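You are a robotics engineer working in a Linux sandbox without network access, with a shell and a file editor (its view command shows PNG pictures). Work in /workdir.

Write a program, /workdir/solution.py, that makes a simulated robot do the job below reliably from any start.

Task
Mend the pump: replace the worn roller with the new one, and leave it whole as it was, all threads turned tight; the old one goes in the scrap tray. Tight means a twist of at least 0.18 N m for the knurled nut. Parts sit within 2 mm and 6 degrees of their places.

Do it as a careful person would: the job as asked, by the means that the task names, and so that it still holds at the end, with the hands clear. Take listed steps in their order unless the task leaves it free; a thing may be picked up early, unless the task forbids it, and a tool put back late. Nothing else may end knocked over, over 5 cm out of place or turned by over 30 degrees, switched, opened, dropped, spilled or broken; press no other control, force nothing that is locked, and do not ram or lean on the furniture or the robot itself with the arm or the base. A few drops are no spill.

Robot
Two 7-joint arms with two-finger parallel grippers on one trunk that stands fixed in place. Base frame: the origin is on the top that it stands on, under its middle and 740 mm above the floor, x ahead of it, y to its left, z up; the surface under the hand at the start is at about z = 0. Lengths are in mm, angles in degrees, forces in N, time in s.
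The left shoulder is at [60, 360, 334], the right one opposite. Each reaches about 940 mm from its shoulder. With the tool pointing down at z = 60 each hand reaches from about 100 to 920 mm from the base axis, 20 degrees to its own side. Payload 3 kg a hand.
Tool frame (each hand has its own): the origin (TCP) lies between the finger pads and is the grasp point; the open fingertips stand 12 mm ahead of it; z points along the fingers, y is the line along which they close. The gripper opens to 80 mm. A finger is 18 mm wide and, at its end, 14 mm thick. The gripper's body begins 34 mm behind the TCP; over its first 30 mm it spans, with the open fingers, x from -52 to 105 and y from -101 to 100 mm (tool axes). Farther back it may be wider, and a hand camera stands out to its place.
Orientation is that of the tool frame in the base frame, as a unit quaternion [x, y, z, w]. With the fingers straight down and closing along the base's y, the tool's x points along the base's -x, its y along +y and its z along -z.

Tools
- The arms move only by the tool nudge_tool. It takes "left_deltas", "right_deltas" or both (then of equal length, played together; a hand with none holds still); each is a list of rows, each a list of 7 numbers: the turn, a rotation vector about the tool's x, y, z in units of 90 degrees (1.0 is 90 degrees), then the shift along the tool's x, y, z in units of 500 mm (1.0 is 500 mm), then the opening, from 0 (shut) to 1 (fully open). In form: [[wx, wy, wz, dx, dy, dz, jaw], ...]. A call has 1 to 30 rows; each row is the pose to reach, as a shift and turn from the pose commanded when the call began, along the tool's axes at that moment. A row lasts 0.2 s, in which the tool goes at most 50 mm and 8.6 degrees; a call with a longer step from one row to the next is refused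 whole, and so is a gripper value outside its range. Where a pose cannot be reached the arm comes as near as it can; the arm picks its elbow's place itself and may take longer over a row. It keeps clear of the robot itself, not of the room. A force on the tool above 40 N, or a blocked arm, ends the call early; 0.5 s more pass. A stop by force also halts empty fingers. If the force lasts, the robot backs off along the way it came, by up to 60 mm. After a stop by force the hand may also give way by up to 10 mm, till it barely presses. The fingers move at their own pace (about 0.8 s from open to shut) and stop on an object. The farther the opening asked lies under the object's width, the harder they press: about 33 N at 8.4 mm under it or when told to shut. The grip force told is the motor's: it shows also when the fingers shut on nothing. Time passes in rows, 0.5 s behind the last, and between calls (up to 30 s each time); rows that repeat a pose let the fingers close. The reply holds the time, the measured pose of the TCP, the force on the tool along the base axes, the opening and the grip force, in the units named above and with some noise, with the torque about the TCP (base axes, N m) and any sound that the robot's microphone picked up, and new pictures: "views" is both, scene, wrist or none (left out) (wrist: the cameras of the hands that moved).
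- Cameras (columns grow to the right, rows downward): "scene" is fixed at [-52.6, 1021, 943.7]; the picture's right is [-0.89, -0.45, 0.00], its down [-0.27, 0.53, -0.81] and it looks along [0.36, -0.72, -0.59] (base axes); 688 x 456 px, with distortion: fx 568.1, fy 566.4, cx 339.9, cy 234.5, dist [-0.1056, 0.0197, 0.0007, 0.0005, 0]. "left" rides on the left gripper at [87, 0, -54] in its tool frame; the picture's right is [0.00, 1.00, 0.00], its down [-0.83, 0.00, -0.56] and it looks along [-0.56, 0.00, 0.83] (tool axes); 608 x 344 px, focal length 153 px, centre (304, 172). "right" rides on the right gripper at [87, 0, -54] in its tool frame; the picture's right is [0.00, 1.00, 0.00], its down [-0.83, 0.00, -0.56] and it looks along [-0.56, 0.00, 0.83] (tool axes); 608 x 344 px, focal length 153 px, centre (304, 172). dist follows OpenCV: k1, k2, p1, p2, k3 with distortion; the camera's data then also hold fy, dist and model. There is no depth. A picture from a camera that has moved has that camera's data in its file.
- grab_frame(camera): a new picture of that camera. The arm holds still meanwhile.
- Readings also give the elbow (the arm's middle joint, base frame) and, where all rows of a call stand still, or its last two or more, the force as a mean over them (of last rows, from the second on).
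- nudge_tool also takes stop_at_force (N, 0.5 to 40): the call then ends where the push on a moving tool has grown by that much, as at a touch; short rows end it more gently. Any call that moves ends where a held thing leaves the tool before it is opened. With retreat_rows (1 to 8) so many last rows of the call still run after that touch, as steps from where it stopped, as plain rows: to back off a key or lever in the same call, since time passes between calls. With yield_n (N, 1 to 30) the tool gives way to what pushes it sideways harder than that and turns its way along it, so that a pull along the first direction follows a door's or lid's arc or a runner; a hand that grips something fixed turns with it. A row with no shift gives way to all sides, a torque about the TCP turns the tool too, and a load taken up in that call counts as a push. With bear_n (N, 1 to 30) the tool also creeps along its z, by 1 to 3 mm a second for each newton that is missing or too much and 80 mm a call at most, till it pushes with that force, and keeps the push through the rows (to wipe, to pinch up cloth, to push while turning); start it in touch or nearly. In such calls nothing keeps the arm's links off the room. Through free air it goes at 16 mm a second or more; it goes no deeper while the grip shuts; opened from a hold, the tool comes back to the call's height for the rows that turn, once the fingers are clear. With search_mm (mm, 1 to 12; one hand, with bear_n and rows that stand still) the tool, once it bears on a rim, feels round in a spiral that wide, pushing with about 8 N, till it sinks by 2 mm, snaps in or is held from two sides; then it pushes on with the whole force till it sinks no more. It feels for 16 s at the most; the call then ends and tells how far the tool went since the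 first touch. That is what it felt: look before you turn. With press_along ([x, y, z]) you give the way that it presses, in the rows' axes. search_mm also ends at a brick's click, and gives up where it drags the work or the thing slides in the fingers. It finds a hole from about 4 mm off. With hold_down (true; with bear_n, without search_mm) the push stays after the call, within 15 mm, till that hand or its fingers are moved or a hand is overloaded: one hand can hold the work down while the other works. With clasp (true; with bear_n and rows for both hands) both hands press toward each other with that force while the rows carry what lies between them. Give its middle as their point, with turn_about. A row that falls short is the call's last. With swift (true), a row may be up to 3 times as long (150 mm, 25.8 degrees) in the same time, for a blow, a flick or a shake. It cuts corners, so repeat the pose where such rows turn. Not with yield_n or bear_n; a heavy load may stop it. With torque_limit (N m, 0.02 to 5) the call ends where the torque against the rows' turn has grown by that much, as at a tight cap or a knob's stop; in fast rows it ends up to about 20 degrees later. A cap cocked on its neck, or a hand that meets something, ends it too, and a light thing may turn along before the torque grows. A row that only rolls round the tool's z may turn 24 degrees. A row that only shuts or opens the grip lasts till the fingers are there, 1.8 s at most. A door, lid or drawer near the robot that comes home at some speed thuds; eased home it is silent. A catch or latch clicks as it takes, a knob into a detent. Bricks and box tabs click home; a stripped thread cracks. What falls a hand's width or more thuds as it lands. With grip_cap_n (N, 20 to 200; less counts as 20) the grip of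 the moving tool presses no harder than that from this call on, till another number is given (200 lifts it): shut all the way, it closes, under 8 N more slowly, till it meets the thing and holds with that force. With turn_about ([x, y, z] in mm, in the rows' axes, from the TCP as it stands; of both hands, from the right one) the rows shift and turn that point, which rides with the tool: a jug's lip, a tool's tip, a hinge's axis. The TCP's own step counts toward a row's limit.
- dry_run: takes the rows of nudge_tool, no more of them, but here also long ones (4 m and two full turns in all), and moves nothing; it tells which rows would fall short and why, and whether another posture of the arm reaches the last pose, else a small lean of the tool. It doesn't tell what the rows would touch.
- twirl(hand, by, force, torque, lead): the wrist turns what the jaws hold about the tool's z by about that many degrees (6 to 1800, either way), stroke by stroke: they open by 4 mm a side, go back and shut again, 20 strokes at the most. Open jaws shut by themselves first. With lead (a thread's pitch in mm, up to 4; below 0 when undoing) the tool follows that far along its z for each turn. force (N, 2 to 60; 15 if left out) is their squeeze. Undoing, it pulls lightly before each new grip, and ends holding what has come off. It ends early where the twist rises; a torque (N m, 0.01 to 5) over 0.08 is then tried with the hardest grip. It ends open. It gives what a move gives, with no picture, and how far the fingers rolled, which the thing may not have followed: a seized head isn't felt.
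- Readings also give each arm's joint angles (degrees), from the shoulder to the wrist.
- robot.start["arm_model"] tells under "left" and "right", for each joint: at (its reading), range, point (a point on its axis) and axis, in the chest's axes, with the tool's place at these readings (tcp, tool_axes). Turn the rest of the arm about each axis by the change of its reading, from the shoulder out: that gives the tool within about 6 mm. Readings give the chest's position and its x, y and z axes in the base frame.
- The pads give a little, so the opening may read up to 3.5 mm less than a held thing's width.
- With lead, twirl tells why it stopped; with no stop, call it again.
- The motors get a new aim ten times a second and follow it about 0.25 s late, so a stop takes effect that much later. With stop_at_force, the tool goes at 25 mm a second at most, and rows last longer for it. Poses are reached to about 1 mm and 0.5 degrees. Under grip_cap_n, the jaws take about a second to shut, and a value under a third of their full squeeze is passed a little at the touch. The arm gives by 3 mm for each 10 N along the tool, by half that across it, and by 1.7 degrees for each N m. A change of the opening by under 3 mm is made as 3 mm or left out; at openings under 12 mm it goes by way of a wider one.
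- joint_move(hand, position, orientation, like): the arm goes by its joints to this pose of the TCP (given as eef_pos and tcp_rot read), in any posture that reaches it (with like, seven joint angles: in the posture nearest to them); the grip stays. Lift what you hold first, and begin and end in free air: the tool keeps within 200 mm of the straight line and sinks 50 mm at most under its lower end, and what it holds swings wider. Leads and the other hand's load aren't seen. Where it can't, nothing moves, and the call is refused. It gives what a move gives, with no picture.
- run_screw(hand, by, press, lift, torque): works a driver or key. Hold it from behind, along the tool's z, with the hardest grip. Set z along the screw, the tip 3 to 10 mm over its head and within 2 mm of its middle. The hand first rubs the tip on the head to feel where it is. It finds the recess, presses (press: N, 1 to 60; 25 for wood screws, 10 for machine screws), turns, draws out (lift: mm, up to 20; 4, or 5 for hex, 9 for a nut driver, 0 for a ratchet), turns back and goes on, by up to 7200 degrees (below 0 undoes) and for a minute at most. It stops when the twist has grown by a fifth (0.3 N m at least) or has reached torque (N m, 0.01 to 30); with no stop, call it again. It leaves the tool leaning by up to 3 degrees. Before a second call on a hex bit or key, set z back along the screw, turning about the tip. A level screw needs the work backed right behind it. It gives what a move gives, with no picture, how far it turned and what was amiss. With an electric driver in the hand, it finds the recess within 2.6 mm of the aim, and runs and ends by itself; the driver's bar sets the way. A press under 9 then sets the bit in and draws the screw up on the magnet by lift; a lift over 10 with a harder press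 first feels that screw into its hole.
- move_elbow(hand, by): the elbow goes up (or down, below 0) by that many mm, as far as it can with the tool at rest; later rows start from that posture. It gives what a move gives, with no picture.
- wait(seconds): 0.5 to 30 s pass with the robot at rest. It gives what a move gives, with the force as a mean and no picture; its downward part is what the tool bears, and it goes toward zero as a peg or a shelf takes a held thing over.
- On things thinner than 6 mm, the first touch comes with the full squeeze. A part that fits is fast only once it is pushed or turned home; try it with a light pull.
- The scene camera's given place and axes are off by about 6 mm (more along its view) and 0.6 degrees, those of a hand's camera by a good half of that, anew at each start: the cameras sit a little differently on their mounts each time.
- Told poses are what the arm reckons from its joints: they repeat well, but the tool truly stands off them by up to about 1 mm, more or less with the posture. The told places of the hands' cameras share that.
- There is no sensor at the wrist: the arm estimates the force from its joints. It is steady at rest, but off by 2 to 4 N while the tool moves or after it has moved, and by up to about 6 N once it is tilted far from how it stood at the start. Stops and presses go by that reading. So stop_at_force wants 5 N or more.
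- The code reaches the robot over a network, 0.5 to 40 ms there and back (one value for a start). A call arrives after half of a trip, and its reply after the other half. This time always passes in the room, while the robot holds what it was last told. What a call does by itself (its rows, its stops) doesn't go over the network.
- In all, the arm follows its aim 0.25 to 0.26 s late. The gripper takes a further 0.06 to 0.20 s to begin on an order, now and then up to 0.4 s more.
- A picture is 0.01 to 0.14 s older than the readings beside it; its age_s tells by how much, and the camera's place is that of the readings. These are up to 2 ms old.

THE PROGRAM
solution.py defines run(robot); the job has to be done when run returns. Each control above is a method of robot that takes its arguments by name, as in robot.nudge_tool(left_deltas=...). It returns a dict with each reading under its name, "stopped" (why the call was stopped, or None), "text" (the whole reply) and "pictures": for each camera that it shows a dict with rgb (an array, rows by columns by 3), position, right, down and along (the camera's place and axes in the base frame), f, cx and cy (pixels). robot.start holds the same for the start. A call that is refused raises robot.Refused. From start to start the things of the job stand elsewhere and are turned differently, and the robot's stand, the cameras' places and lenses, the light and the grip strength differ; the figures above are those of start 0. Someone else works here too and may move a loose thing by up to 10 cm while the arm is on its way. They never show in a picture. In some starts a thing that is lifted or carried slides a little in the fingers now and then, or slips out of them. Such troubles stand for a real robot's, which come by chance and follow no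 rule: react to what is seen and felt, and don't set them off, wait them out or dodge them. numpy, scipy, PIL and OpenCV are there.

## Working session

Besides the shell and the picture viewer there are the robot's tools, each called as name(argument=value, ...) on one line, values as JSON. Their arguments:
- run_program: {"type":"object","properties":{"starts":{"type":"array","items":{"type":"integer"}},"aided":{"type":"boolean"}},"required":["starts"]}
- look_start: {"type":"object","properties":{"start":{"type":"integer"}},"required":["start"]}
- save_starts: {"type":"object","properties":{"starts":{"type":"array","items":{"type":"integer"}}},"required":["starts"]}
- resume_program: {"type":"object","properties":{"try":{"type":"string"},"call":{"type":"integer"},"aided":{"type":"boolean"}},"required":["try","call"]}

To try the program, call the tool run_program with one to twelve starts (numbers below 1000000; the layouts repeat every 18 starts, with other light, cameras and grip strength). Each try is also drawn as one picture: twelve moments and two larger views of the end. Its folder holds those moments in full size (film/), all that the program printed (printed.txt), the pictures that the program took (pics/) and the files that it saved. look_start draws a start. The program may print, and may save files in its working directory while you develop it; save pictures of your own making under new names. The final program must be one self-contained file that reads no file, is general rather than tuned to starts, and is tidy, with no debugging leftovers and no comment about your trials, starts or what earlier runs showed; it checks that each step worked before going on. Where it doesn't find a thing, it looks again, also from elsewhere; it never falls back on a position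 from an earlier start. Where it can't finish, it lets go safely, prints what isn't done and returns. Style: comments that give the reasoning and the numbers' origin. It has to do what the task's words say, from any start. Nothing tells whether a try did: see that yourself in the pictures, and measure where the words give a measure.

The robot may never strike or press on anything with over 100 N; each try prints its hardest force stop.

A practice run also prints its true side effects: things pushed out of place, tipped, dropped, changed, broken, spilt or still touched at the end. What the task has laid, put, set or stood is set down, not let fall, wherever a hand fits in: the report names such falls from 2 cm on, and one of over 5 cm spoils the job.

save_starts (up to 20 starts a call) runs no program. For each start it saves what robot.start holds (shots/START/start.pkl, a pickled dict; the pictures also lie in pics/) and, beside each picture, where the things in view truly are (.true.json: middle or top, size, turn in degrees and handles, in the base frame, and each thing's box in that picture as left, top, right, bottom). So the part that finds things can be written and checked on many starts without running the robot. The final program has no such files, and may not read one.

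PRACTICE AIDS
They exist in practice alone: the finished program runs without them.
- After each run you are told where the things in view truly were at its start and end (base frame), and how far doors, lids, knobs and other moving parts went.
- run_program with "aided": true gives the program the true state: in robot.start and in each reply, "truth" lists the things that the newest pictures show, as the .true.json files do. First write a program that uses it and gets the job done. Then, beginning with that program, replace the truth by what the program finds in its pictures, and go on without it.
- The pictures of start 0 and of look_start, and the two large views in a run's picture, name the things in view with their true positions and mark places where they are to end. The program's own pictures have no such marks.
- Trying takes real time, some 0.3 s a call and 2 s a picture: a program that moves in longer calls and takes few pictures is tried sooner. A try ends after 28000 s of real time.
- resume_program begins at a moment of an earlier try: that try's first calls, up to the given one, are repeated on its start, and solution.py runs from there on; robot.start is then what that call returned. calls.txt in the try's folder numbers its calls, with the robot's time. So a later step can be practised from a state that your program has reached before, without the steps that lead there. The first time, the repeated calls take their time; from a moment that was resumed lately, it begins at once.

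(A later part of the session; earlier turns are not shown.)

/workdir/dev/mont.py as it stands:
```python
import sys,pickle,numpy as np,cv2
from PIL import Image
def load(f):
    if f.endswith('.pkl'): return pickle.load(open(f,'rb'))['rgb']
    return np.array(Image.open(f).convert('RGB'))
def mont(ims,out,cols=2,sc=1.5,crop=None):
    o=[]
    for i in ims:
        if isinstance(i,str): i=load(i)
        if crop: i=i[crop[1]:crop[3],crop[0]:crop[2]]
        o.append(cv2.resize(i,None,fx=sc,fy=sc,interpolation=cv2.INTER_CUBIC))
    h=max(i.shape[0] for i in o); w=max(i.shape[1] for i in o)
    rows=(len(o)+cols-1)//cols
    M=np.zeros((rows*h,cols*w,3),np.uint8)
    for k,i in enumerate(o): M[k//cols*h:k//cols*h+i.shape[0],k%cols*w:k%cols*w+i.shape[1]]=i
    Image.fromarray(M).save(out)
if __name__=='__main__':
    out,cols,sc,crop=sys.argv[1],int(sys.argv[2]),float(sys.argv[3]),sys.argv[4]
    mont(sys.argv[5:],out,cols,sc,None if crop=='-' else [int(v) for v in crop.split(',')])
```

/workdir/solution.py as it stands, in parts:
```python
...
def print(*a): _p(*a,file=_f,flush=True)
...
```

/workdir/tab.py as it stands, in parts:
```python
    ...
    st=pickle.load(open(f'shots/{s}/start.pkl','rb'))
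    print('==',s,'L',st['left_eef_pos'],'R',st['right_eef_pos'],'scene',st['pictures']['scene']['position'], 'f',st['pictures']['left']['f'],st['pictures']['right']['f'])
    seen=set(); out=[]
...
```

run_program(starts=[1,2,5,7,8,10,11,12,14,15,16,17], aided=true)

```text
start 1: the program ran to its end; ended at 32 s after 21 calls; force stops 0; side effects: none; picture: runs/009_start1/film.png
truly, at the start (base frame, mm): media pump middle [274.0, 240.0, 65.0], turned -72.0 degrees; roller middle [292.0, 224.0, 89.0], turned -72.0 degrees; roller middle [279.0, 264.0, 89.0], turned -72.0 degrees; roller middle [238.0, -125.0, 13.0], turned -54.0 degrees; roller plate middle [268.0, 239.0, 116.0], turned -72.0 degrees; bearing bridge middle [274.0, 240.0, 121.0], turned -72.0 degrees; knurled nut middle [254.0, 303.0, 126.0], turned -72.0 degrees; knurled nut middle [294.0, 178.0, 126.0], turned -72.0 degrees; worn roller middle [251.0, 233.0, 89.0], turned -72.0 degrees; scrap tray top [366.0, -33.0, 4.0], turned -6.0 degrees; leaflet middle [557.0, 266.0, 133.0], turned -77.0 degrees; scrap tray middle [366.0, -33.0, 15.0], turned -6.0 degrees
truly, at the end (base frame, mm): media pump middle [274.0, 240.0, 65.0], turned -72.0 degrees; roller middle [238.0, -125.0, 13.0], turned -54.0 degrees; roller plate middle [268.0, 239.0, 116.0], turned -72.0 degrees; bearing bridge middle [274.0, 240.0, 121.0], turned -72.0 degrees; knurled nut middle [254.0, 303.0, 126.0], turned -72.0 degrees; knurled nut middle [294.0, 178.0, 126.0], turned -72.0 degrees; worn roller middle [251.0, 233.0, 89.0], turned -72.0 degrees; scrap tray top [366.0, -33.0, 4.0], turned -6.0 degrees; scrap tray middle [366.0, -33.0, 15.0], turned -6.0 degrees; leaflet middle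 [557.0, 266.0, 133.0], turned -77.0 degrees

start 2: the program ran to its end; ended at 33 s after 22 calls; force stops 0; side effects: none; picture: runs/009_start2/film.png
truly, at the start (base frame, mm): media pump middle [220.0, 139.0, 65.0], turned -47.0 degrees; roller middle [243.0, 132.0, 89.0], turned -47.0 degrees; roller middle [215.0, 163.0, 89.0], turned -47.0 degrees; roller middle [336.0, -82.0, 13.0], turned -139.0 degrees; roller plate middle [216.0, 135.0, 116.0], turned -47.0 degrees; bearing bridge middle [220.0, 139.0, 121.0], turned -47.0 degrees; knurled nut middle [175.0, 188.0, 126.0], turned -47.0 degrees; knurled nut middle [265.0, 91.0, 126.0], turned -47.0 degrees; worn roller middle [203.0, 123.0, 89.0], turned -47.0 degrees; scrap tray top [206.0, -158.0, 4.0], turned -60.0 degrees; leaflet middle [508.0, 152.0, 133.0], turned -78.0 degrees
truly, at the end (base frame, mm): media pump middle [220.0, 139.0, 65.0], turned -47.0 degrees; roller middle [243.0, 132.0, 89.0], turned -47.0 degrees; roller middle [215.0, 163.0, 89.0], turned -47.0 degrees; roller middle [336.0, -82.0, 13.0], turned -139.0 degrees; roller plate middle [216.0, 135.0, 116.0], turned -47.0 degrees; bearing bridge middle [220.0, 139.0, 121.0], turned -47.0 degrees; knurled nut middle [175.0, 188.0, 126.0], turned -47.0 degrees; knurled nut middle [265.0, 91.0, 126.0], turned -47.0 degrees; worn roller middle [203.0, 123.0, 89.0], turned -47.0 degrees; scrap tray top [206.0, -158.0, 4.0], turned -60.0 degrees; scrap tray middle [206.0, -158.0, 15.0], turned -60.0 degrees; leaflet middle [508.0, 152.0, 133.0], turned -78.0 degrees

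start 5: the program ran to its end; ended at 30 s after 21 calls; force stops 0; side effects: none; picture: runs/009_start5/film.png
truly, at the start (base frame, mm): media pump middle [379.0, 148.0, 65.0], turned -76.0 degrees; roller middle [381.0, -20.0, 13.0], turned 64.0 degrees; roller plate middle [373.0, 146.0, 116.0], turned -76.0 degrees; bearing bridge middle [379.0, 148.0, 121.0], turned -76.0 degrees; knurled nut middle [363.0, 212.0, 126.0], turned -76.0 degrees; knurled nut middle [395.0, 84.0, 126.0], turned -76.0 degrees; worn roller middle [356.0, 142.0, 89.0], turned -76.0 degrees; scrap tray top [260.0, -197.0, 4.0], turned -145.0 degrees; leaflet middle [636.0, -9.0, 133.0], turned -92.0 degrees
truly, at the end (base frame, mm): media pump middle [379.0, 148.0, 65.0], turned -76.0 degrees; roller middle [381.0, -20.0, 13.0], turned 64.0 degrees; roller plate middle [373.0, 146.0, 116.0], turned -76.0 degrees; bearing bridge middle [379.0, 148.0, 121.0], turned -76.0 degrees; knurled nut middle [363.0, 212.0, 126.0], turned -76.0 degrees; knurled nut middle [395.0, 84.0, 126.0], turned -76.0 degrees; worn roller middle [356.0, 142.0, 89.0], turned -76.0 degrees; scrap tray top [260.0, -197.0, 4.0], turned -145.0 degrees; leaflet middle [636.0, -9.0, 133.0], turned -92.0 degrees; scrap tray middle [260.0, -197.0, 15.0], turned -145.0 degrees

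start 7: the program ran to its end; ended at 32 s after 23 calls; force stops 0; side effects: none; picture: runs/009_start7/film.png
truly, at the start (base frame, mm): media pump middle [209.0, 55.0, 65.0], turned -94.0 degrees; roller middle [439.0, 191.0, 13.0], turned 145.0 degrees; roller plate middle [203.0, 55.0, 116.0], turned -94.0 degrees; bearing bridge middle [209.0, 55.0, 121.0], turned -94.0 degrees; knurled nut middle [213.0, 121.0, 126.0], turned -94.0 degrees; knurled nut middle [205.0, -11.0, 126.0], turned -94.0 degrees; worn roller middle [185.0, 56.0, 89.0], turned -94.0 degrees; scrap tray top [379.0, -40.0, 4.0], turned -34.0 degrees; leaflet middle [610.0, 147.0, 133.0], turned -90.0 degrees; scrap tray middle [379.0, -40.0, 15.0], turned -34.0 degrees
truly, at the end (base frame, mm): media pump middle [209.0, 55.0, 65.0], turned -94.0 degrees; roller middle [219.0, 33.0, 89.0], turned -94.0 degrees; roller middle [222.0, 75.0, 89.0], turned -94.0 degrees; roller middle [439.0, 191.0, 13.0], turned 145.0 degrees; roller plate middle [203.0, 55.0, 116.0], turned -94.0 degrees; bearing bridge middle [209.0, 55.0, 121.0], turned -94.0 degrees; knurled nut middle [213.0, 121.0, 126.0], turned -94.0 degrees; knurled nut middle [205.0, -11.0, 126.0], turned -94.0 degrees; worn roller middle [185.0, 56.0, 89.0], turned -94.0 degrees; scrap tray top [379.0, -40.0, 4.0], turned -34.0 degrees; scrap tray middle [379.0, -40.0, 15.0], turned -34.0 degrees; leaflet middle [610.0, 147.0, 133.0], turned -90.0 degrees

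start 8: the program ran to its end; ended at 32 s after 23 calls; force stops 0; side effects: none; picture: runs/009_start8/film.png
truly, at the start (base frame, mm): media pump middle [357.0, 19.0, 65.0], turned -76.0 degrees; roller middle [373.0, 2.0, 89.0], turned -76.0 degrees; roller middle [215.0, -4.0, 13.0], turned 109.0 degrees; roller plate middle [351.0, 18.0, 116.0], turned -76.0 degrees; bearing bridge middle [357.0, 19.0, 121.0], turned -76.0 degrees; knurled nut middle [341.0, 84.0, 126.0], turned -76.0 degrees; knurled nut middle [372.0, -45.0, 126.0], turned -76.0 degrees; worn roller middle [333.0, 14.0, 89.0], turned -76.0 degrees; scrap tray top [350.0, -240.0, 4.0], turned -90.0 degrees; leaflet middle [605.0, -32.0, 133.0], turned -92.0 degrees; scrap tray middle [350.0, -240.0, 15.0], turned -90.0 degrees
truly, at the end (base frame, mm): media pump middle [357.0, 19.0, 65.0], turned -76.0 degrees; roller middle [215.0, -4.0, 13.0], turned 109.0 degrees; roller plate middle [351.0, 18.0, 116.0], turned -76.0 degrees; bearing bridge middle [357.0, 19.0, 121.0], turned -76.0 degrees; knurled nut middle [341.0, 84.0, 126.0], turned -76.0 degrees; knurled nut middle [372.0, -45.0, 126.0], turned -76.0 degrees; worn roller middle [333.0, 14.0, 89.0], turned -76.0 degrees; scrap tray top [350.0, -240.0, 4.0], turned -90.0 degrees; scrap tray middle [350.0, -240.0, 15.0], turned -90.0 degrees; leaflet middle [605.0, -32.0, 133.0], turned -92.0 degrees

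start 10: the program ran to its end; ended at 33 s after 23 calls; force stops 0; side effects: none; picture: runs/009_start10/film.png
truly, at the start (base frame, mm): media pump middle [336.0, 194.0, 65.0], turned -88.0 degrees; roller middle [348.0, 215.0, 89.0], turned -88.0 degrees; roller middle [184.0, 199.0, 13.0], turned 45.0 degrees; roller plate middle [330.0, 193.0, 116.0], turned -88.0 degrees; bearing bridge middle [336.0, 194.0, 121.0], turned -88.0 degrees; knurled nut middle [335.0, 259.0, 126.0], turned -88.0 degrees; knurled nut middle [338.0, 128.0, 126.0], turned -88.0 degrees; worn roller middle [312.0, 193.0, 89.0], turned -88.0 degrees; scrap tray top [400.0, -40.0, 4.0], turned -90.0 degrees; leaflet middle [587.0, 185.0, 133.0], turned -86.0 degrees; scrap tray middle [400.0, -40.0, 15.0], turned -90.0 degrees
truly, at the end (base frame, mm): media pump middle [336.0, 194.0, 65.0], turned -88.0 degrees; roller middle [184.0, 199.0, 13.0], turned 45.0 degrees; roller plate middle [330.0, 193.0, 116.0], turned -88.0 degrees; bearing bridge middle [336.0, 194.0, 121.0], turned -88.0 degrees; knurled nut middle [335.0, 259.0, 126.0], turned -88.0 degrees; knurled nut middle [338.0, 128.0, 126.0], turned -88.0 degrees; worn roller middle [312.0, 193.0, 89.0], turned -88.0 degrees; scrap tray top [400.0, -40.0, 4.0], turned -90.0 degrees; scrap tray middle [400.0, -40.0, 15.0], turned -90.0 degrees; leaflet middle [587.0, 185.0, 133.0], turned -86.0 degrees

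start 11: the program ran to its end; ended at 32 s after 23 calls; force stops 0; side effects: none; picture: runs/009_start11/film.png
truly, at the start (base frame, mm): media pump middle [255.0, 75.0, 65.0], turned -115.0 degrees; roller middle [257.0, 51.0, 89.0], turned -115.0 degrees; roller middle [275.0, 89.0, 89.0], turned -115.0 degrees; roller middle [253.0, -124.0, 13.0], turned -140.0 degrees; roller plate middle [250.0, 78.0, 116.0], turned -115.0 degrees; bearing bridge middle [255.0, 75.0, 121.0], turned -115.0 degrees; knurled nut middle [283.0, 135.0, 126.0], turned -115.0 degrees; knurled nut middle [227.0, 16.0, 126.0], turned -115.0 degrees; scrap tray top [400.0, -190.0, 4.0], turned -90.0 degrees; leaflet middle [567.0, 119.0, 133.0], turned -70.0 degrees; scrap tray middle [400.0, -190.0, 15.0], turned -90.0 degrees
truly, at the end (base frame, mm): media pump middle [255.0, 75.0, 65.0], turned -115.0 degrees; roller middle [257.0, 51.0, 89.0], turned -115.0 degrees; roller middle [275.0, 89.0, 89.0], turned -115.0 degrees; roller middle [253.0, -124.0, 13.0], turned -140.0 degrees; roller plate middle [250.0, 78.0, 116.0], turned -115.0 degrees; bearing bridge middle [255.0, 75.0, 121.0], turned -115.0 degrees; knurled nut middle [283.0, 135.0, 126.0], turned -115.0 degrees; knurled nut middle [227.0, 16.0, 126.0], turned -115.0 degrees; worn roller middle [233.0, 86.0, 89.0], turned -115.0 degrees; scrap tray top [400.0, -190.0, 4.0], turned -90.0 degrees; scrap tray middle [400.0, -190.0, 15.0], turned -90.0 degrees; leaflet middle [567.0, 119.0, 133.0], turned -70.0 degrees

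start 12: the program ran to its end; ended at 30 s after 21 calls; force stops 0; side effects: none; picture: runs/009_start12/film.png
truly, at the start (base frame, mm): media pump middle [299.0, 28.0, 65.0], turned -108.0 degrees; roller middle [304.0, 5.0, 89.0], turned -108.0 degrees; roller middle [317.0, 44.0, 89.0], turned -108.0 degrees; roller plate middle [293.0, 30.0, 116.0], turned -108.0 degrees; bearing bridge middle [299.0, 28.0, 121.0], turned -108.0 degrees; knurled nut middle [320.0, 91.0, 126.0], turned -108.0 degrees; knurled nut middle [278.0, -34.0, 126.0], turned -108.0 degrees; worn roller middle [276.0, 36.0, 89.0], turned -108.0 degrees; leaflet middle [578.0, 15.0, 133.0], turned -100.0 degrees
truly, at the end (base frame, mm): media pump middle [299.0, 28.0, 65.0], turned -108.0 degrees; roller middle [304.0, 5.0, 89.0], turned -108.0 degrees; roller middle [317.0, 44.0, 89.0], turned -108.0 degrees; roller middle [223.0, -153.0, 13.0], turned -15.0 degrees; roller plate middle [293.0, 30.0, 116.0], turned -108.0 degrees; bearing bridge middle [299.0, 28.0, 121.0], turned -108.0 degrees; knurled nut middle [320.0, 91.0, 126.0], turned -108.0 degrees; knurled nut middle [278.0, -34.0, 126.0], turned -108.0 degrees; worn roller middle [276.0, 36.0, 89.0], turned -108.0 degrees; scrap tray top [350.0, -190.0, 4.0], turned -90.0 degrees; scrap tray middle [350.0, -190.0, 15.0], turned -90.0 degrees; leaflet middle [578.0, 15.0, 133.0], turned -100.0 degrees

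start 14: the program ran to its end; ended at 30 s after 23 calls; force stops 0; side effects: none; picture: runs/009_start14/film.png
truly, at the start (base frame, mm): media pump middle [356.0, 342.0, 65.0], turned -74.0 degrees; roller middle [373.0, 325.0, 89.0], turned -74.0 degrees; roller middle [362.0, 365.0, 89.0], turned -74.0 degrees; roller middle [389.0, 4.0, 13.0], turned 85.0 degrees; roller plate middle [350.0, 340.0, 116.0], turned -74.0 degrees; bearing bridge middle [356.0, 342.0, 121.0], turned -74.0 degrees; knurled nut middle [338.0, 405.0, 126.0], turned -74.0 degrees; knurled nut middle [374.0, 278.0, 126.0], turned -74.0 degrees; worn roller middle [333.0, 335.0, 89.0], turned -74.0 degrees; scrap tray top [269.0, 96.0, 4.0], turned 169.0 degrees; leaflet middle [620.0, 252.0, 133.0], turned -74.0 degrees; scrap tray middle [269.0, 96.0, 15.0], turned 169.0 degrees
truly, at the end (base frame, mm): media pump middle [356.0, 342.0, 65.0], turned -74.0 degrees; roller middle [389.0, 4.0, 13.0], turned 85.0 degrees; roller plate middle [350.0, 340.0, 116.0], turned -74.0 degrees; bearing bridge middle [356.0, 342.0, 121.0], turned -74.0 degrees; knurled nut middle [338.0, 405.0, 126.0], turned -74.0 degrees; knurled nut middle [374.0, 278.0, 126.0], turned -74.0 degrees; worn roller middle [333.0, 335.0, 89.0], turned -74.0 degrees; scrap tray top [269.0, 96.0, 4.0], turned 169.0 degrees; scrap tray middle [269.0, 96.0, 15.0], turned 169.0 degrees; leaflet middle [620.0, 252.0, 133.0], turned -74.0 degrees

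start 15: the program ran to its end; ended at 33 s after 23 calls; force stops 0; side effects: none; picture: runs/009_start15/film.png
truly, at the start (base frame, mm): media pump middle [276.0, 173.0, 65.0], turned -151.0 degrees; roller middle [264.0, 153.0, 89.0], turned -151.0 degrees; roller middle [300.0, 173.0, 89.0], turned -151.0 degrees; roller middle [154.0, 21.0, 13.0], turned 49.0 degrees; roller plate middle [273.0, 178.0, 116.0], turned -151.0 degrees; bearing bridge middle [276.0, 173.0, 121.0], turned -151.0 degrees; knurled nut middle [334.0, 205.0, 126.0], turned -151.0 degrees; knurled nut middle [218.0, 141.0, 126.0], turned -151.0 degrees; worn roller middle [265.0, 194.0, 89.0], turned -151.0 degrees; scrap tray top [283.0, -124.0, 4.0], turned -13.0 degrees; leaflet middle [584.0, 181.0, 133.0], turned -101.0 degrees; scrap tray middle [283.0, -124.0, 15.0], turned -13.0 degrees
truly, at the end (base frame, mm): media pump middle [276.0, 173.0, 65.0], turned -151.0 degrees; roller middle [264.0, 153.0, 89.0], turned -151.0 degrees; roller middle [300.0, 173.0, 89.0], turned -151.0 degrees; roller middle [154.0, 21.0, 13.0], turned 49.0 degrees; roller plate middle [273.0, 178.0, 116.0], turned -151.0 degrees; bearing bridge middle [276.0, 173.0, 121.0], turned -151.0 degrees; knurled nut middle [334.0, 205.0, 126.0], turned -151.0 degrees; knurled nut middle [218.0, 141.0, 126.0], turned -151.0 degrees; worn roller middle [265.0, 194.0, 89.0], turned -151.0 degrees; scrap tray top [283.0, -124.0, 4.0], turned -13.0 degrees; scrap tray middle [283.0, -124.0, 15.0], turned -13.0 degrees; leaflet middle [584.0, 181.0, 133.0], turned -101.0 degrees

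start 16: the program ran to its end; ended at 31 s after 23 calls; force stops 0; side effects: none; picture: runs/009_start16/film.png
truly, at the start (base frame, mm): media pump middle [280.0, -27.0, 65.0], turned -103.0 degrees; roller middle [154.0, -42.0, 13.0], turned -24.0 degrees; roller plate middle [274.0, -26.0, 116.0], turned -103.0 degrees; bearing bridge middle [280.0, -27.0, 121.0], turned -103.0 degrees; knurled nut middle [295.0, 37.0, 126.0], turned -103.0 degrees; knurled nut middle [265.0, -92.0, 126.0], turned -103.0 degrees; worn roller middle [257.0, -22.0, 89.0], turned -103.0 degrees; scrap tray top [189.0, -272.0, 4.0], turned -179.0 degrees; leaflet middle [526.0, 17.0, 133.0], turned -85.0 degrees
truly, at the end (base frame, mm): media pump middle [280.0, -27.0, 65.0], turned -103.0 degrees; bearing bridge middle [280.0, -27.0, 121.0], turned -103.0 degrees; knurled nut middle [265.0, -92.0, 126.0], turned -103.0 degrees; scrap tray top [189.0, -272.0, 4.0], turned -179.0 degrees; scrap tray middle [189.0, -272.0, 15.0], turned -179.0 degrees; leaflet middle [526.0, 17.0, 133.0], turned -85.0 degrees

start 17: the program ran to its end; ended at 30 s after 21 calls; force stops 0; side effects: none; picture: runs/009_start17/film.png
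truly, at the start (base frame, mm): media pump middle [193.0, 17.0, 65.0], turned -63.0 degrees; roller middle [278.0, -162.0, 13.0], turned 155.0 degrees; roller plate middle [188.0, 14.0, 116.0], turned -63.0 degrees; bearing bridge middle [193.0, 17.0, 121.0], turned -63.0 degrees; knurled nut middle [163.0, 76.0, 126.0], turned -63.0 degrees; knurled nut middle [224.0, -41.0, 126.0], turned -63.0 degrees; worn roller middle [172.0, 6.0, 89.0], turned -63.0 degrees; scrap tray top [404.0, 90.0, 4.0], turned 128.0 degrees; leaflet middle [643.0, -2.0, 133.0], turned -84.0 degrees
truly, at the end (base frame, mm): media pump middle [193.0, 17.0, 65.0], turned -63.0 degrees; roller middle [213.0, 4.0, 89.0], turned -63.0 degrees; roller middle [194.0, 41.0, 89.0], turned -63.0 degrees; roller middle [278.0, -162.0, 13.0], turned 155.0 degrees; roller plate middle [188.0, 14.0, 116.0], turned -63.0 degrees; bearing bridge middle [193.0, 17.0, 121.0], turned -63.0 degrees; knurled nut middle [163.0, 76.0, 126.0], turned -63.0 degrees; knurled nut middle [224.0, -41.0, 126.0], turned -63.0 degrees; worn roller middle [172.0, 6.0, 89.0], turned -63.0 degrees; scrap tray top [404.0, 90.0, 4.0], turned 128.0 degrees; scrap tray middle [404.0, 90.0, 15.0], turned 128.0 degrees; leaflet middle [643.0, -2.0, 133.0], turned -84.0 degrees
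```

```bash
cd /workdir; grep -H '>>' runs/009*/log.txt | cut -c1-250 | tail; python3 dev/mont.py pics/m.png 3 1.05 - $(ls runs/00[89]*/survey_left.pkl | head -15)
```

```text
runs/009_start16/log.txt:   >> left hand out of reach, approached as far as the arm can: row 5 (row 5: the arm would meet the other arm; short by 13.0 mm and 0.0 degrees) | left joints allow a turn about the tool's z of: [30.0, -10.0]
```

View /workdir/pics/m.png

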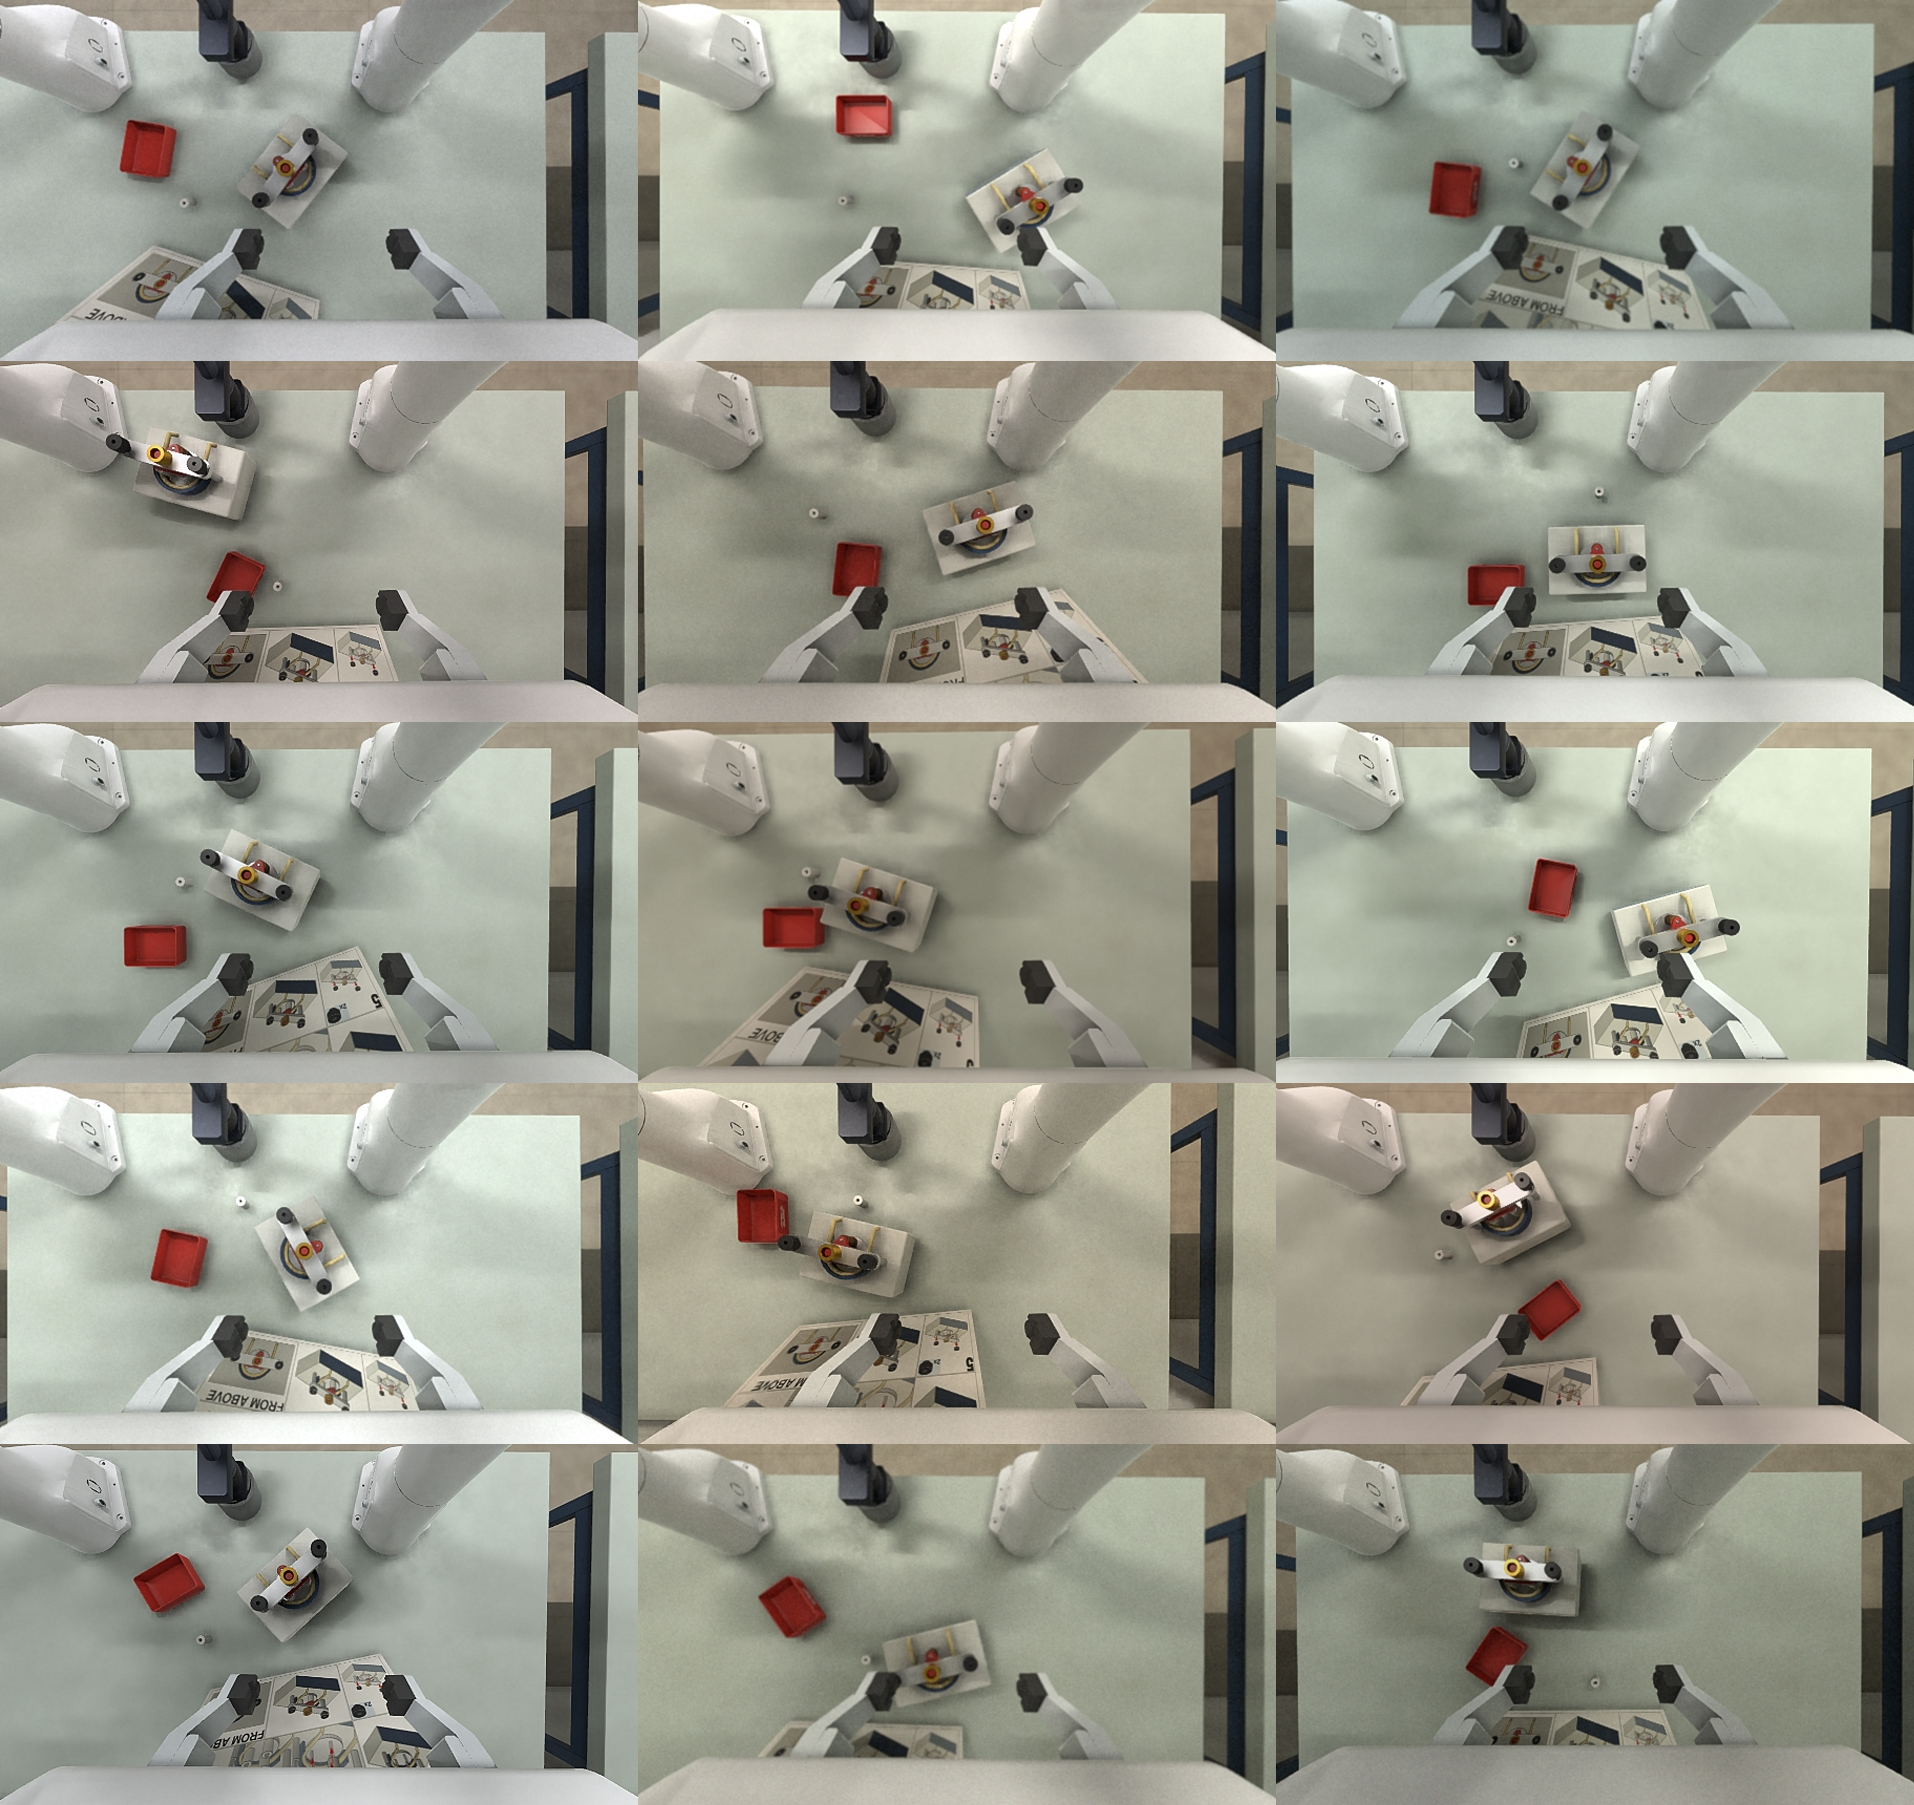

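```bash
cd /workdir
mkdir -p src; cat > src/10_geometry.py <<'E'
import cv2
import numpy as np
from scipy.optimize import least_squares
from scipy.spatial.transform import Rotation


# ------------------------------------------------------------------ geometry

UP = np.array([0.0, 0.0, 1.0])


def turn(axis, degrees):
    return Rotation.from_euler(axis, degrees, degrees=True).as_matrix()


def wrap(degrees, period=360.0):
    return (degrees + period / 2) % period - period / 2


def unit(v):
    return v / (np.linalg.norm(v, axis=-1, keepdims=True) + 1e-12)


def heading(v):
    return float(np.degrees(np.arctan2(v[1], v[0])))


def flat_distance(a, b):
    return float(np.hypot(a[0] - b[0], a[1] - b[1]))


class Pose:
    """A rigid placement. `a @ b` chains two, and calling one maps points."""

    def __init__(self, p=(0, 0, 0), R=None):
        self.p = np.array(p, float)
        self.R = np.eye(3) if R is None else np.array(R, float)

    @staticmethod
    def level(x, y, z=0.0, yaw=0.0):
        return Pose((x, y, z), turn("z", yaw))

    def __call__(self, points):
        return np.asarray(points, float) @ self.R.T + self.p

    def __matmul__(self, other):
        return Pose(self(other.p), self.R @ other.R)

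    def inverse(self):
        return Pose(-self.R.T @ self.p, self.R.T)

    def nudged(self, step):
        """Shifted by step[:3] mm and turned by step[3:] degrees about its own origin."""
        spin = cv2.Rodrigues(np.radians(np.asarray(step[3:], float)))[0]
        return Pose(self.p + step[:3], spin @ self.R)

    @property
    def yaw(self):
        return heading(self.R[:, 0])

    @property
    def tilt(self):
        return float(np.degrees(np.arccos(np.clip(self.R[2, 2], -1, 1))))
E
cat > src/20_shapes.py <<'E'


# -------------------------------------------------------------------- shapes

# Colour directions in which the inside of an outline exceeds its outside.
# Differences of channels ignore shading; ANY takes every kind of step.
DARK = (-0.58, -0.58, -0.58)
RED = (1.0, -0.6, -0.4)
YELLOW = (0.8, 0.5, -1.3)
BLUE = (-1.3, -0.1, 0.9)
ANY = (0.0, 0.0, 0.0)


def ring(corners, radius, spacing):
    """Points and outward normals round a convex polygon grown by a radius."""
    corners = np.array(corners, float).reshape(-1, 2)
    if len(corners) == 1:
        count = max(12, int(2 * np.pi * radius / spacing))
        angles = (np.arange(count) + 0.5) * 2 * np.pi / count
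        normals = np.c_[np.cos(angles), np.sin(angles)]
        return corners + radius * normals, normals
    points, normals = [], []
    for i, here in enumerate(corners):
        after = corners[(i + 1) % len(corners)]
        begin = np.radians(heading(here - corners[i - 1]) - 90)
        sweep = np.radians((heading(after - here) - heading(here - corners[i - 1])) % 360)
        count = max(2, int(sweep * radius / spacing))
        for a in begin + sweep * (np.arange(count) + 0.5) / count:
            normals.append([np.cos(a), np.sin(a)])
            points.append(here + radius * np.array(normals[-1]))
        side = np.array([np.cos(begin + sweep), np.sin(begin + sweep)])
        count = max(1, int(np.linalg.norm(after - here) / spacing))
        for t in (np.arange(count) + 0.5) / count:
            normals.append(side)
            points.append(here + t * (after - here) + radius * side)
    return np.array(points), np.array(normals)


def lifted(xy, z):
    return np.c_[xy, np.full(len(xy), float(z))]


def samples(points, along, out, colour):
    """Edge samples, a row each: place, tangent, outward direction, colour step."""
    points = np.asarray(points, float).reshape(-1, 3)
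    return np.hstack([points] + [np.broadcast_to(v, points.shape) for v in (along, out, colour)])


class Prism:
    """A convex solid: a rounded polygon drawn out along z. Without a colour it only hides."""

    def __init__(self, corners, radius, z0, z1, colour=None, spacing=2.0, foot=True, crease=False):
        self.xy, self.normals = ring(corners, radius, spacing)
        self.z0, self.z1, self.colour = z0, z1, colour
        self.spacing, self.foot, self.crease = spacing, foot, crease
        _, keep = np.unique(np.round(np.arctan2(*self.normals.T[::-1]) / 0.2), return_index=True)
        sides = np.c_[self.normals[keep], np.zeros(len(keep)), (self.xy * self.normals).sum(1)[keep]]
        self.planes = np.vstack([sides, [0, 0, 1, z1], [0, 0, -1, -z0]])

    def edges(self, eye):
        """The outline seen from eye: where a face turned to it meets one turned away."""
        if self.colour is None:
            return []
        facing = ((eye[:2] - self.xy) * self.normals).sum(1)
        front = facing > 0
        out = lifted(self.normals, 0)
        along = np.cross(UP, out)
        rows = []
        for z, sign in ((self.z1, 1), (self.z0, -1))[:2 if self.foot else 1]:
            seen = sign * (eye[2] - z) > 0
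            rim = front != seen
            rows.append(samples(lifted(self.xy[rim], z), along[rim], out[rim] + sign * UP, self.colour))
            if seen and self.crease:
                rows.append(samples(lifted(self.xy[front], z), along[front], out[front], ANY))
        count = max(1, int((self.z1 - self.z0) / self.spacing))
        heights = self.z0 + (self.z1 - self.z0) * (np.arange(count) + 0.5) / count
        for i in np.flatnonzero(front != np.roll(front, 1)):
            t = facing[i] / (facing[i] - facing[i - 1])
            xy = self.xy[i] + t * (self.xy[i - 1] - self.xy[i])
            rows.append(samples(np.c_[np.tile(xy, (count, 1)), heights], UP, out[i], self.colour))
        return rows

    def hides(self, points, eye, grow):
        """Whether the solid, grown by some mm, lies between each point and the eye."""
        room = self.planes[:, 3] + grow - points @ self.planes[:, :3].T
        rate = (eye - points) @ self.planes[:, :3].T
        t = room / np.where(np.abs(rate) < 1e-9, 1e-9, rate)
        enter = np.where(rate < 0, t, 0).max(1)
        leave = np.where(rate >= 0, t, 1).min(1)
        return np.maximum(enter, 0.004) < leave


def cylinder(x, y, radius, z0, z1, colour=None, **options):
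    return Prism([(x, y)], radius, z0, z1, colour, **options)


def box(x0, x1, y0, y1, z0, z1, radius=0.5, colour=None, **options):
    x0, x1, y0, y1 = x0 + radius, x1 - radius, y0 + radius, y1 - radius
    return Prism([(x0, y0), (x1, y0), (x1, y1), (x0, y1)], radius, z0, z1, colour, **options)


class Mark:
    """A circle, or an arc of one, on a face that looks up (side 1) or down (side -1)."""

    planes = None

    def __init__(self, x, y, radius, z, colour, side=1, arc=(0, 360), spacing=1.5, inward=False):
        xy, normals = ring([(x, y)], radius, spacing)
        keep = (np.degrees(np.arctan2(normals[:, 1], normals[:, 0])) - arc[0]) % 360 <= arc[1] - arc[0]
        out = lifted(normals[keep], 0)
        self.rows = samples(lifted(xy[keep], z), np.cross(UP, out), -out if inward else out, colour)
        self.z, self.side = z, side

    def edges(self, eye):
        return [self.rows] if self.side * (eye[2] - self.z) > 5 else []


class Hose:
    """A round hose along a line of points: its two flanks as the eye sees them."""

    planes = None

    def __init__(self, line, radius, colour):
        line = np.array(line, float)
        self.points, self.along = (line[1:] + line[:-1]) / 2, unit(np.diff(line, axis=0))
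        self.radius, self.colour = radius, colour

    def edges(self, eye):
        out = unit(np.cross(self.along, eye - self.points))
        return [samples(self.points + s * self.radius * out, self.along, s * out, self.colour) for s in (1, -1)]
E
cat > src/30_vision.py <<'E'


# ------------------------------------------------------------------ pictures

class Mount:
    """How a hand camera truly sits, as a small shift and turn of its told pose."""

    def __init__(self):
        self.error = np.zeros(6)
        self.known = False


def gripper_solids(gap):
    """The fingers and the gripper's body in the tool frame, as they block the camera's view."""
    solids = [box(-32, 32, -102, 102, -90, -34)]
    for side in (-1, 1):
        for x, near, far, z0, z1 in ((9, 0, 15, -10, 12), (10, 5, 21, -22, -8), (11, 6, 28, -36, -20)):
            y0, y1 = sorted((side * (gap / 2 + near), side * (gap / 2 + far)))
            solids.append(box(-x, x, y0, y1, z0, z1))
    return solids


class View:
    """One hand-camera picture, with the poses of the camera and the tool."""

    def __init__(self, picture, mount, tool, gap):
        self.rgb = cv2.GaussianBlur(np.asarray(picture["rgb"], np.float32), (0, 0), 0.5)
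        axes = np.array([picture["right"], picture["down"], picture["along"]], float).T
        self.told = Pose(picture["position"], Rotation.from_matrix(axes).as_matrix())
        self.f, self.centre = picture["f"], np.array([picture["cx"], picture["cy"]], float) - 0.5
        self.mount, self.tool, self.gripper = mount, tool, gripper_solids(gap)

    def camera(self, error=None):
        return self.told @ Pose().nudged(self.mount.error if error is None else error)

    def project(self, points, camera=None):
        camera = camera or self.camera()
        local = (np.asarray(points, float) - camera.p) @ camera.R
        return self.centre + self.f * local[..., :2] / np.maximum(local[..., 2:], 1.0)

    def on_plane(self, pixels, z):
        """Where the rays through these pixels meet the level plane at height z."""
        camera = self.camera()
        slopes = (np.asarray(pixels, float) - self.centre) / self.f
        rays = np.concatenate([slopes, np.ones(slopes.shape[:-1] + (1,))], -1) @ camera.R.T
        return camera.p + rays * (z - camera.p[2]) / np.minimum(rays[..., 2:], -1e-3)

    def sees(self, points, things=(), margin=4):
        """Which points are in the picture and not behind the gripper or the (shape, pose) things."""
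        points = np.asarray(points, float).reshape(-1, 3)
        camera, pixels = self.camera(), self.project(points)
        height, width = self.rgb.shape[:2]
        clear = ((points - camera.p) @ camera.R[:, 2] > 20) & (pixels >= margin).all(1)
        clear &= (pixels[:, 0] < width - margin) & (pixels[:, 1] < height - margin)
        slack = 0.8 if self.mount.known else 4.0
        for shape, pose, grow in [(self.gripper, self.tool, slack)] + [(s, p, -0.3) for s, p in things]:
            back = pose.inverse()
            local, eye = back(points), back(camera.p)
            for solid in shape:
                if solid.planes is not None and clear.any():
                    clear[clear] = ~solid.hides(local[clear], eye, grow)
        return clear

    def colours(self, pixels):
        """The colours at these pixel places, interpolated."""
        pixels = np.asarray(pixels, np.float32)
        flat = pixels.reshape(-1, 2)
        padded = np.resize(flat, (len(flat) // 512 + 1, 512, 2))
        found = cv2.remap(self.rgb, padded, None, cv2.INTER_CUBIC, borderMode=cv2.BORDER_REPLICATE)
        return found.reshape(-1, 3)[:len(flat)].reshape(pixels.shape[:-1] + (3,))


# -------------------------------------------------------------- edge fitting

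def outline(view, shape, pose, others=()):
    """The edge samples of a shape that this view shows, in the shape's frame."""
    eye = pose.inverse()(view.camera().p)
    rows = np.vstack([np.zeros((0, 12))] + [r for solid in shape for r in solid.edges(eye)])
    return rows[view.sees(pose(rows[:, :3]), [(shape, pose), *others])]


def edge_profiles(view, rows, pose, reach):
    """The colour step across each sample, at half-pixel offsets up to `reach` either way."""
    pixels = view.project(pose(rows[:, :3]))
    along = unit(view.project(pose(rows[:, :3] + 0.1 * rows[:, 3:6])) - pixels)
    normals = along[:, ::-1] * (1, -1)
    outward = view.project(pose(rows[:, :3] + 0.1 * rows[:, 6:9])) - pixels
    normals *= np.where((normals * outward).sum(1) < 0, -1, 1)[:, None]
    offsets = np.arange(-2 * reach - 2, 2 * reach + 3) / 2
    places = pixels[:, None] + offsets[None, :, None] * normals[:, None]
    colour = sum(view.colours(places + k * along[:, None]) for k in (-0.8, 0, 0.8)) / 3
    steps = colour[:, :-4] - colour[:, 4:]
    grey = steps.mean(2, keepdims=True)
    size = np.sqrt(3 * grey[..., 0] ** 2 + 4 * ((steps - grey) ** 2).sum(2))
    signed = np.einsum("nkc,nc->nk", steps, rows[:, 9:])
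    return pixels, normals, offsets[2:-2], np.where(rows[:, 9:].any(1)[:, None], signed, size)


def match_edges(view, rows, pose, reach):
    """For each sample the edge found next to it: pixel, normal and weight (0 for none)."""
    pixels, normals, offsets, steps = edge_profiles(view, rows, pose, reach)
    middle = steps[:, 1:-1]
    peaks = (middle >= steps[:, :-2]) & (middle > steps[:, 2:]) & (middle > 0)
    # A near edge beats a stronger one at the end of the search.
    liking = np.sqrt(np.abs(middle)) * np.exp(-(offsets[1:-1] / reach) ** 2) * peaks
    index, k = np.arange(len(rows)), liking.argmax(1) + 1
    before, top, after = (steps[index, k + d] for d in (-1, 0, 1))
    shift = offsets[k] + 0.25 * (before - after) / np.minimum(before - 2 * top + after, -1e-6)
    # Steps under 6 grey levels are grain; from 30 on an edge counts fully.
    weight = np.clip((top - 6) / 24, 0, 1) * (liking.max(1) > 0)
    return pixels + np.clip(shift, -reach, reach)[:, None] * normals, normals, weight


LEVEL = (30, 30, 0, 0, 0, 20)        # a thing that stands level: x, y and yaw are open
ROUND = (30, 30, 0, 0, 0, 0)         # the same where its yaw does not show
MOUNT = (4, 4, 4, 0.4, 0.4, 0.4)     # a hand camera's mounting error, as the task gives it


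def fit(views, shape, pose, spread=LEVEL, others=(), reaches=(5, 3, 2, 2), mount=None):
    """Moves a shape until its outline lies on the edges in the views.

    `spread` tells how far each of x, y, z and the three turns may be off (0 holds it).
    With `mount`, that camera's error is fitted too. Returns the pose and the share
    of the outline that was found within a pixel.
    """
    spread = np.array(spread, float)
    free, start, step = spread > 0, pose, np.zeros(6)
    for reach in reaches:
        matches = []
        for view in views:
            rows = outline(view, shape, pose, others)
            if len(rows):
                matches.append((view, rows[:, :3], *match_edges(view, rows, pose, reach)))
        if sum((m[4] > 0).sum() for m in matches) < 8:
            return pose, 0.0

        def misses(x):
            step[free] = x[:free.sum()]
            trial, error = start.nudged(step), x[free.sum():] if mount else None
            return np.concatenate([((view.project(trial(points), view.camera(error)) - found) * normals).sum(1)
                                   for view, points, found, normals, _ in matches])

        # Gauss-Newton with Cauchy weights; neighbouring samples share their errors,
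        # so each counts as good to about a pixel against the spreads.
        weights = np.concatenate([m[4] for m in matches])
        prior = 1 / np.r_[spread[free], MOUNT if mount else ()] ** 2
        x = np.r_[step[free], mount.error if mount else ()]
        miss = misses(x)
        slopes = np.array([(misses(x + 0.01 * e) - miss) / 0.01 for e in np.eye(len(x))]).reshape(-1, len(miss)).T
        change = np.zeros(len(x))
        for scale in np.geomspace(reach, 0.2 * reach, 6):
            w = weights / (1 + ((miss + slopes @ change) / scale) ** 2)
            change = -np.linalg.solve(slopes.T @ (slopes * w[:, None]) + np.diag(prior),
                                      slopes.T @ (w * miss) + prior * x)
        miss = misses(x + change)
        pose = start.nudged(step)
        if mount:
            mount.error = (x + change)[free.sum():]
    return pose, float(np.mean((np.abs(miss) < 1.0) & (weights > 0.1)))
E
cat > dev/util.py <<'E'
import sys,glob,pickle,json,os
sys.path.insert(0,'/workdir/dev')
from mont import mont
for f in sorted(glob.glob('/workdir/src/*.py')): exec(compile(open(f).read(),f,'exec'))
np.set_printoptions(suppress=True,precision=2,linewidth=200)
def loadview(f,mount):
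    d=pickle.load(open(f,'rb'))
    v=View(d,mount,Pose(d['p'],d['R']),d['gap']); v.d=d; return v
def draw(view,items,sc=4,pad=12,box=None,others=(),reach=0):
    """items: (shape,pose)"""
    pts=[]
    for sh,po in items:
        r=outline(view,sh,po,[o for o in list(items)+list(others) if o[0] is not sh or o[1] is not po])
        if len(r): pts.append(view.project(po(r[:,:3])))
    P=np.vstack(pts) if pts else np.array([[0,0],[607,343]])
    if box is None:
        x0,y0=np.maximum(P.min(0)-pad,0).astype(int); x1,y1=np.minimum(P.max(0)+pad,[608,344]).astype(int)
    else: x0,y0,x1,y1=box
    im=cv2.resize(np.ascontiguousarray(view.d['rgb'][y0:y1,x0:x1]),None,fx=sc,fy=sc,interpolation=cv2.INTER_CUBIC)
    for p in (P-[x0,y0]+.5)*sc-.5 if pts else []:
        cv2.circle(im,(int(p[0]*16),int(p[1]*16)),16,(0,255,255),-1,cv2.LINE_AA,4)
    return im
E
cat > dev/dims.py <<'E'
from util import *
D=dict(deck=70,dx=100,dy=70,rot_r=36,rot_z=76,arc_o=49,arc_i=43,arc_z=92,hose_x=38.5,hose_z=85,hose_r=3.8,post_r=7,post_z=109,stud_r=3,pin_r=3,pin_z=106,pinR=24,roll_r=10.5,roll_z=102,
  pl_r=8,pl_z=108,pl_h=3.4,stub_r=8,stub_z=127,br_z=117,br_w=15,br_l=78,br_c=13,bush_r=14,bush_z=133,bush_i=8.5,br_h=3.4,nut_r=13,nut_z=135,nut_z0=122,nut_b=3.2,sx=66)
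def parts(d,stage):
    class O: pass
    o=O(); o.__dict__.update(d); N={}
    N['deck']=box(-o.dx,o.dx,-o.dy,o.dy,4,o.deck,3,ANY,spacing=5,foot=False)
    N['rotor']=cylinder(0,0,o.rot_r,o.deck,o.rot_z,ANY,spacing=3,foot=False)
    N['arc']=Mark(0,0,o.arc_o,o.arc_z,BLUE,arc=(3,177),spacing=3)
    N['arci']=Mark(0,0,o.arc_i,o.arc_z,BLUE,arc=(3,177),spacing=3,inward=True)
    pins=[(o.pinR*np.cos(a),o.pinR*np.sin(a)) for a in np.radians([-90,30,150])]
    for s in (1,-1):
        N[f'hose{s}']=Hose([(s*o.hose_x,y,o.hose_z) for y in np.linspace(-45,0,16)],o.hose_r,YELLOW)
        N[f'post{s}']=cylinder(s*o.sx,0,o.post_r,o.deck,o.post_z,ANY,foot=False)
        N[f'stud{s}']=cylinder(s*o.sx,0,o.stud_r,o.post_z,127,ANY,foot=False)
    for i in (1,2): N[f'roll{i}']=cylinder(*pins[i],o.roll_r,o.rot_z,o.roll_z,ANY,foot=False,crease=True)
    if stage==0: N['pin']=cylinder(*pins[0],o.pin_r,o.rot_z,o.pin_z,ANY,foot=False)
    if stage>=1: N['worn']=cylinder(*pins[0],o.roll_r,o.rot_z,o.roll_z,RED,foot=False)
    if stage>=2:
        N['plate']=Prism(pins,o.pl_r,102,o.pl_z,RED); N['stub']=cylinder(0,0,o.stub_r,o.pl_z,o.stub_z,RED)
        for i in range(3): N[f'ph{i}']=Mark(*pins[i],o.pl_h,o.pl_z,RED,inward=True)
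    if stage>=3:
        N['bridge']=box(-o.br_l,o.br_l,-o.br_w,o.br_w,109,o.br_z,o.br_c,ANY,spacing=3)
        N['bush']=cylinder(0,0,o.bush_r,o.br_z,o.bush_z,YELLOW); N['bushi']=Mark(0,0,o.bush_i,o.bush_z,YELLOW,inward=True)
    if stage>=4:
        for s in (1,-1):
            N[f'nut{s}']=cylinder(s*o.sx,0,o.nut_r,o.nut_z0,o.nut_z,DARK); N[f'nutb{s}']=Mark(s*o.sx,0,o.nut_b,o.nut_z,DARK)
    return N
if __name__=='__main__':
    m=Mount(); V=[]
    for st,t in enumerate(['bare','noplate','nobridge','nonut']):
        for f in sorted(glob.glob(f'/workdir/runs/007_start3/{t}_*.pkl')): V.append((loadview(f,m),st))
    pose=Pose.level(298,104,0,-87)
    sh=list(parts(D,3).values()); pose,q=fit([v for v,s in V if s==3],sh,pose,mount=m,reaches=(8,6,4,3,2,2)); m.known=True
    print(pose.p,pose.yaw,q,m.error)
    mont([draw(V[i][0],[(list(parts(D,V[i][1]).values()),pose)],sc=3.2,box=(180,70,430,260)) for i in (3,4,1,13,18,19)],'/workdir/pics/m.png',2,1)
E
cd dev; python3 dims.py
```

```text
[298.06 104.14   0.  ] -87.36200239177064 0.662999633296663 [ 2.82 -6.9   1.24 -1.19  0.01 -0.03]
```

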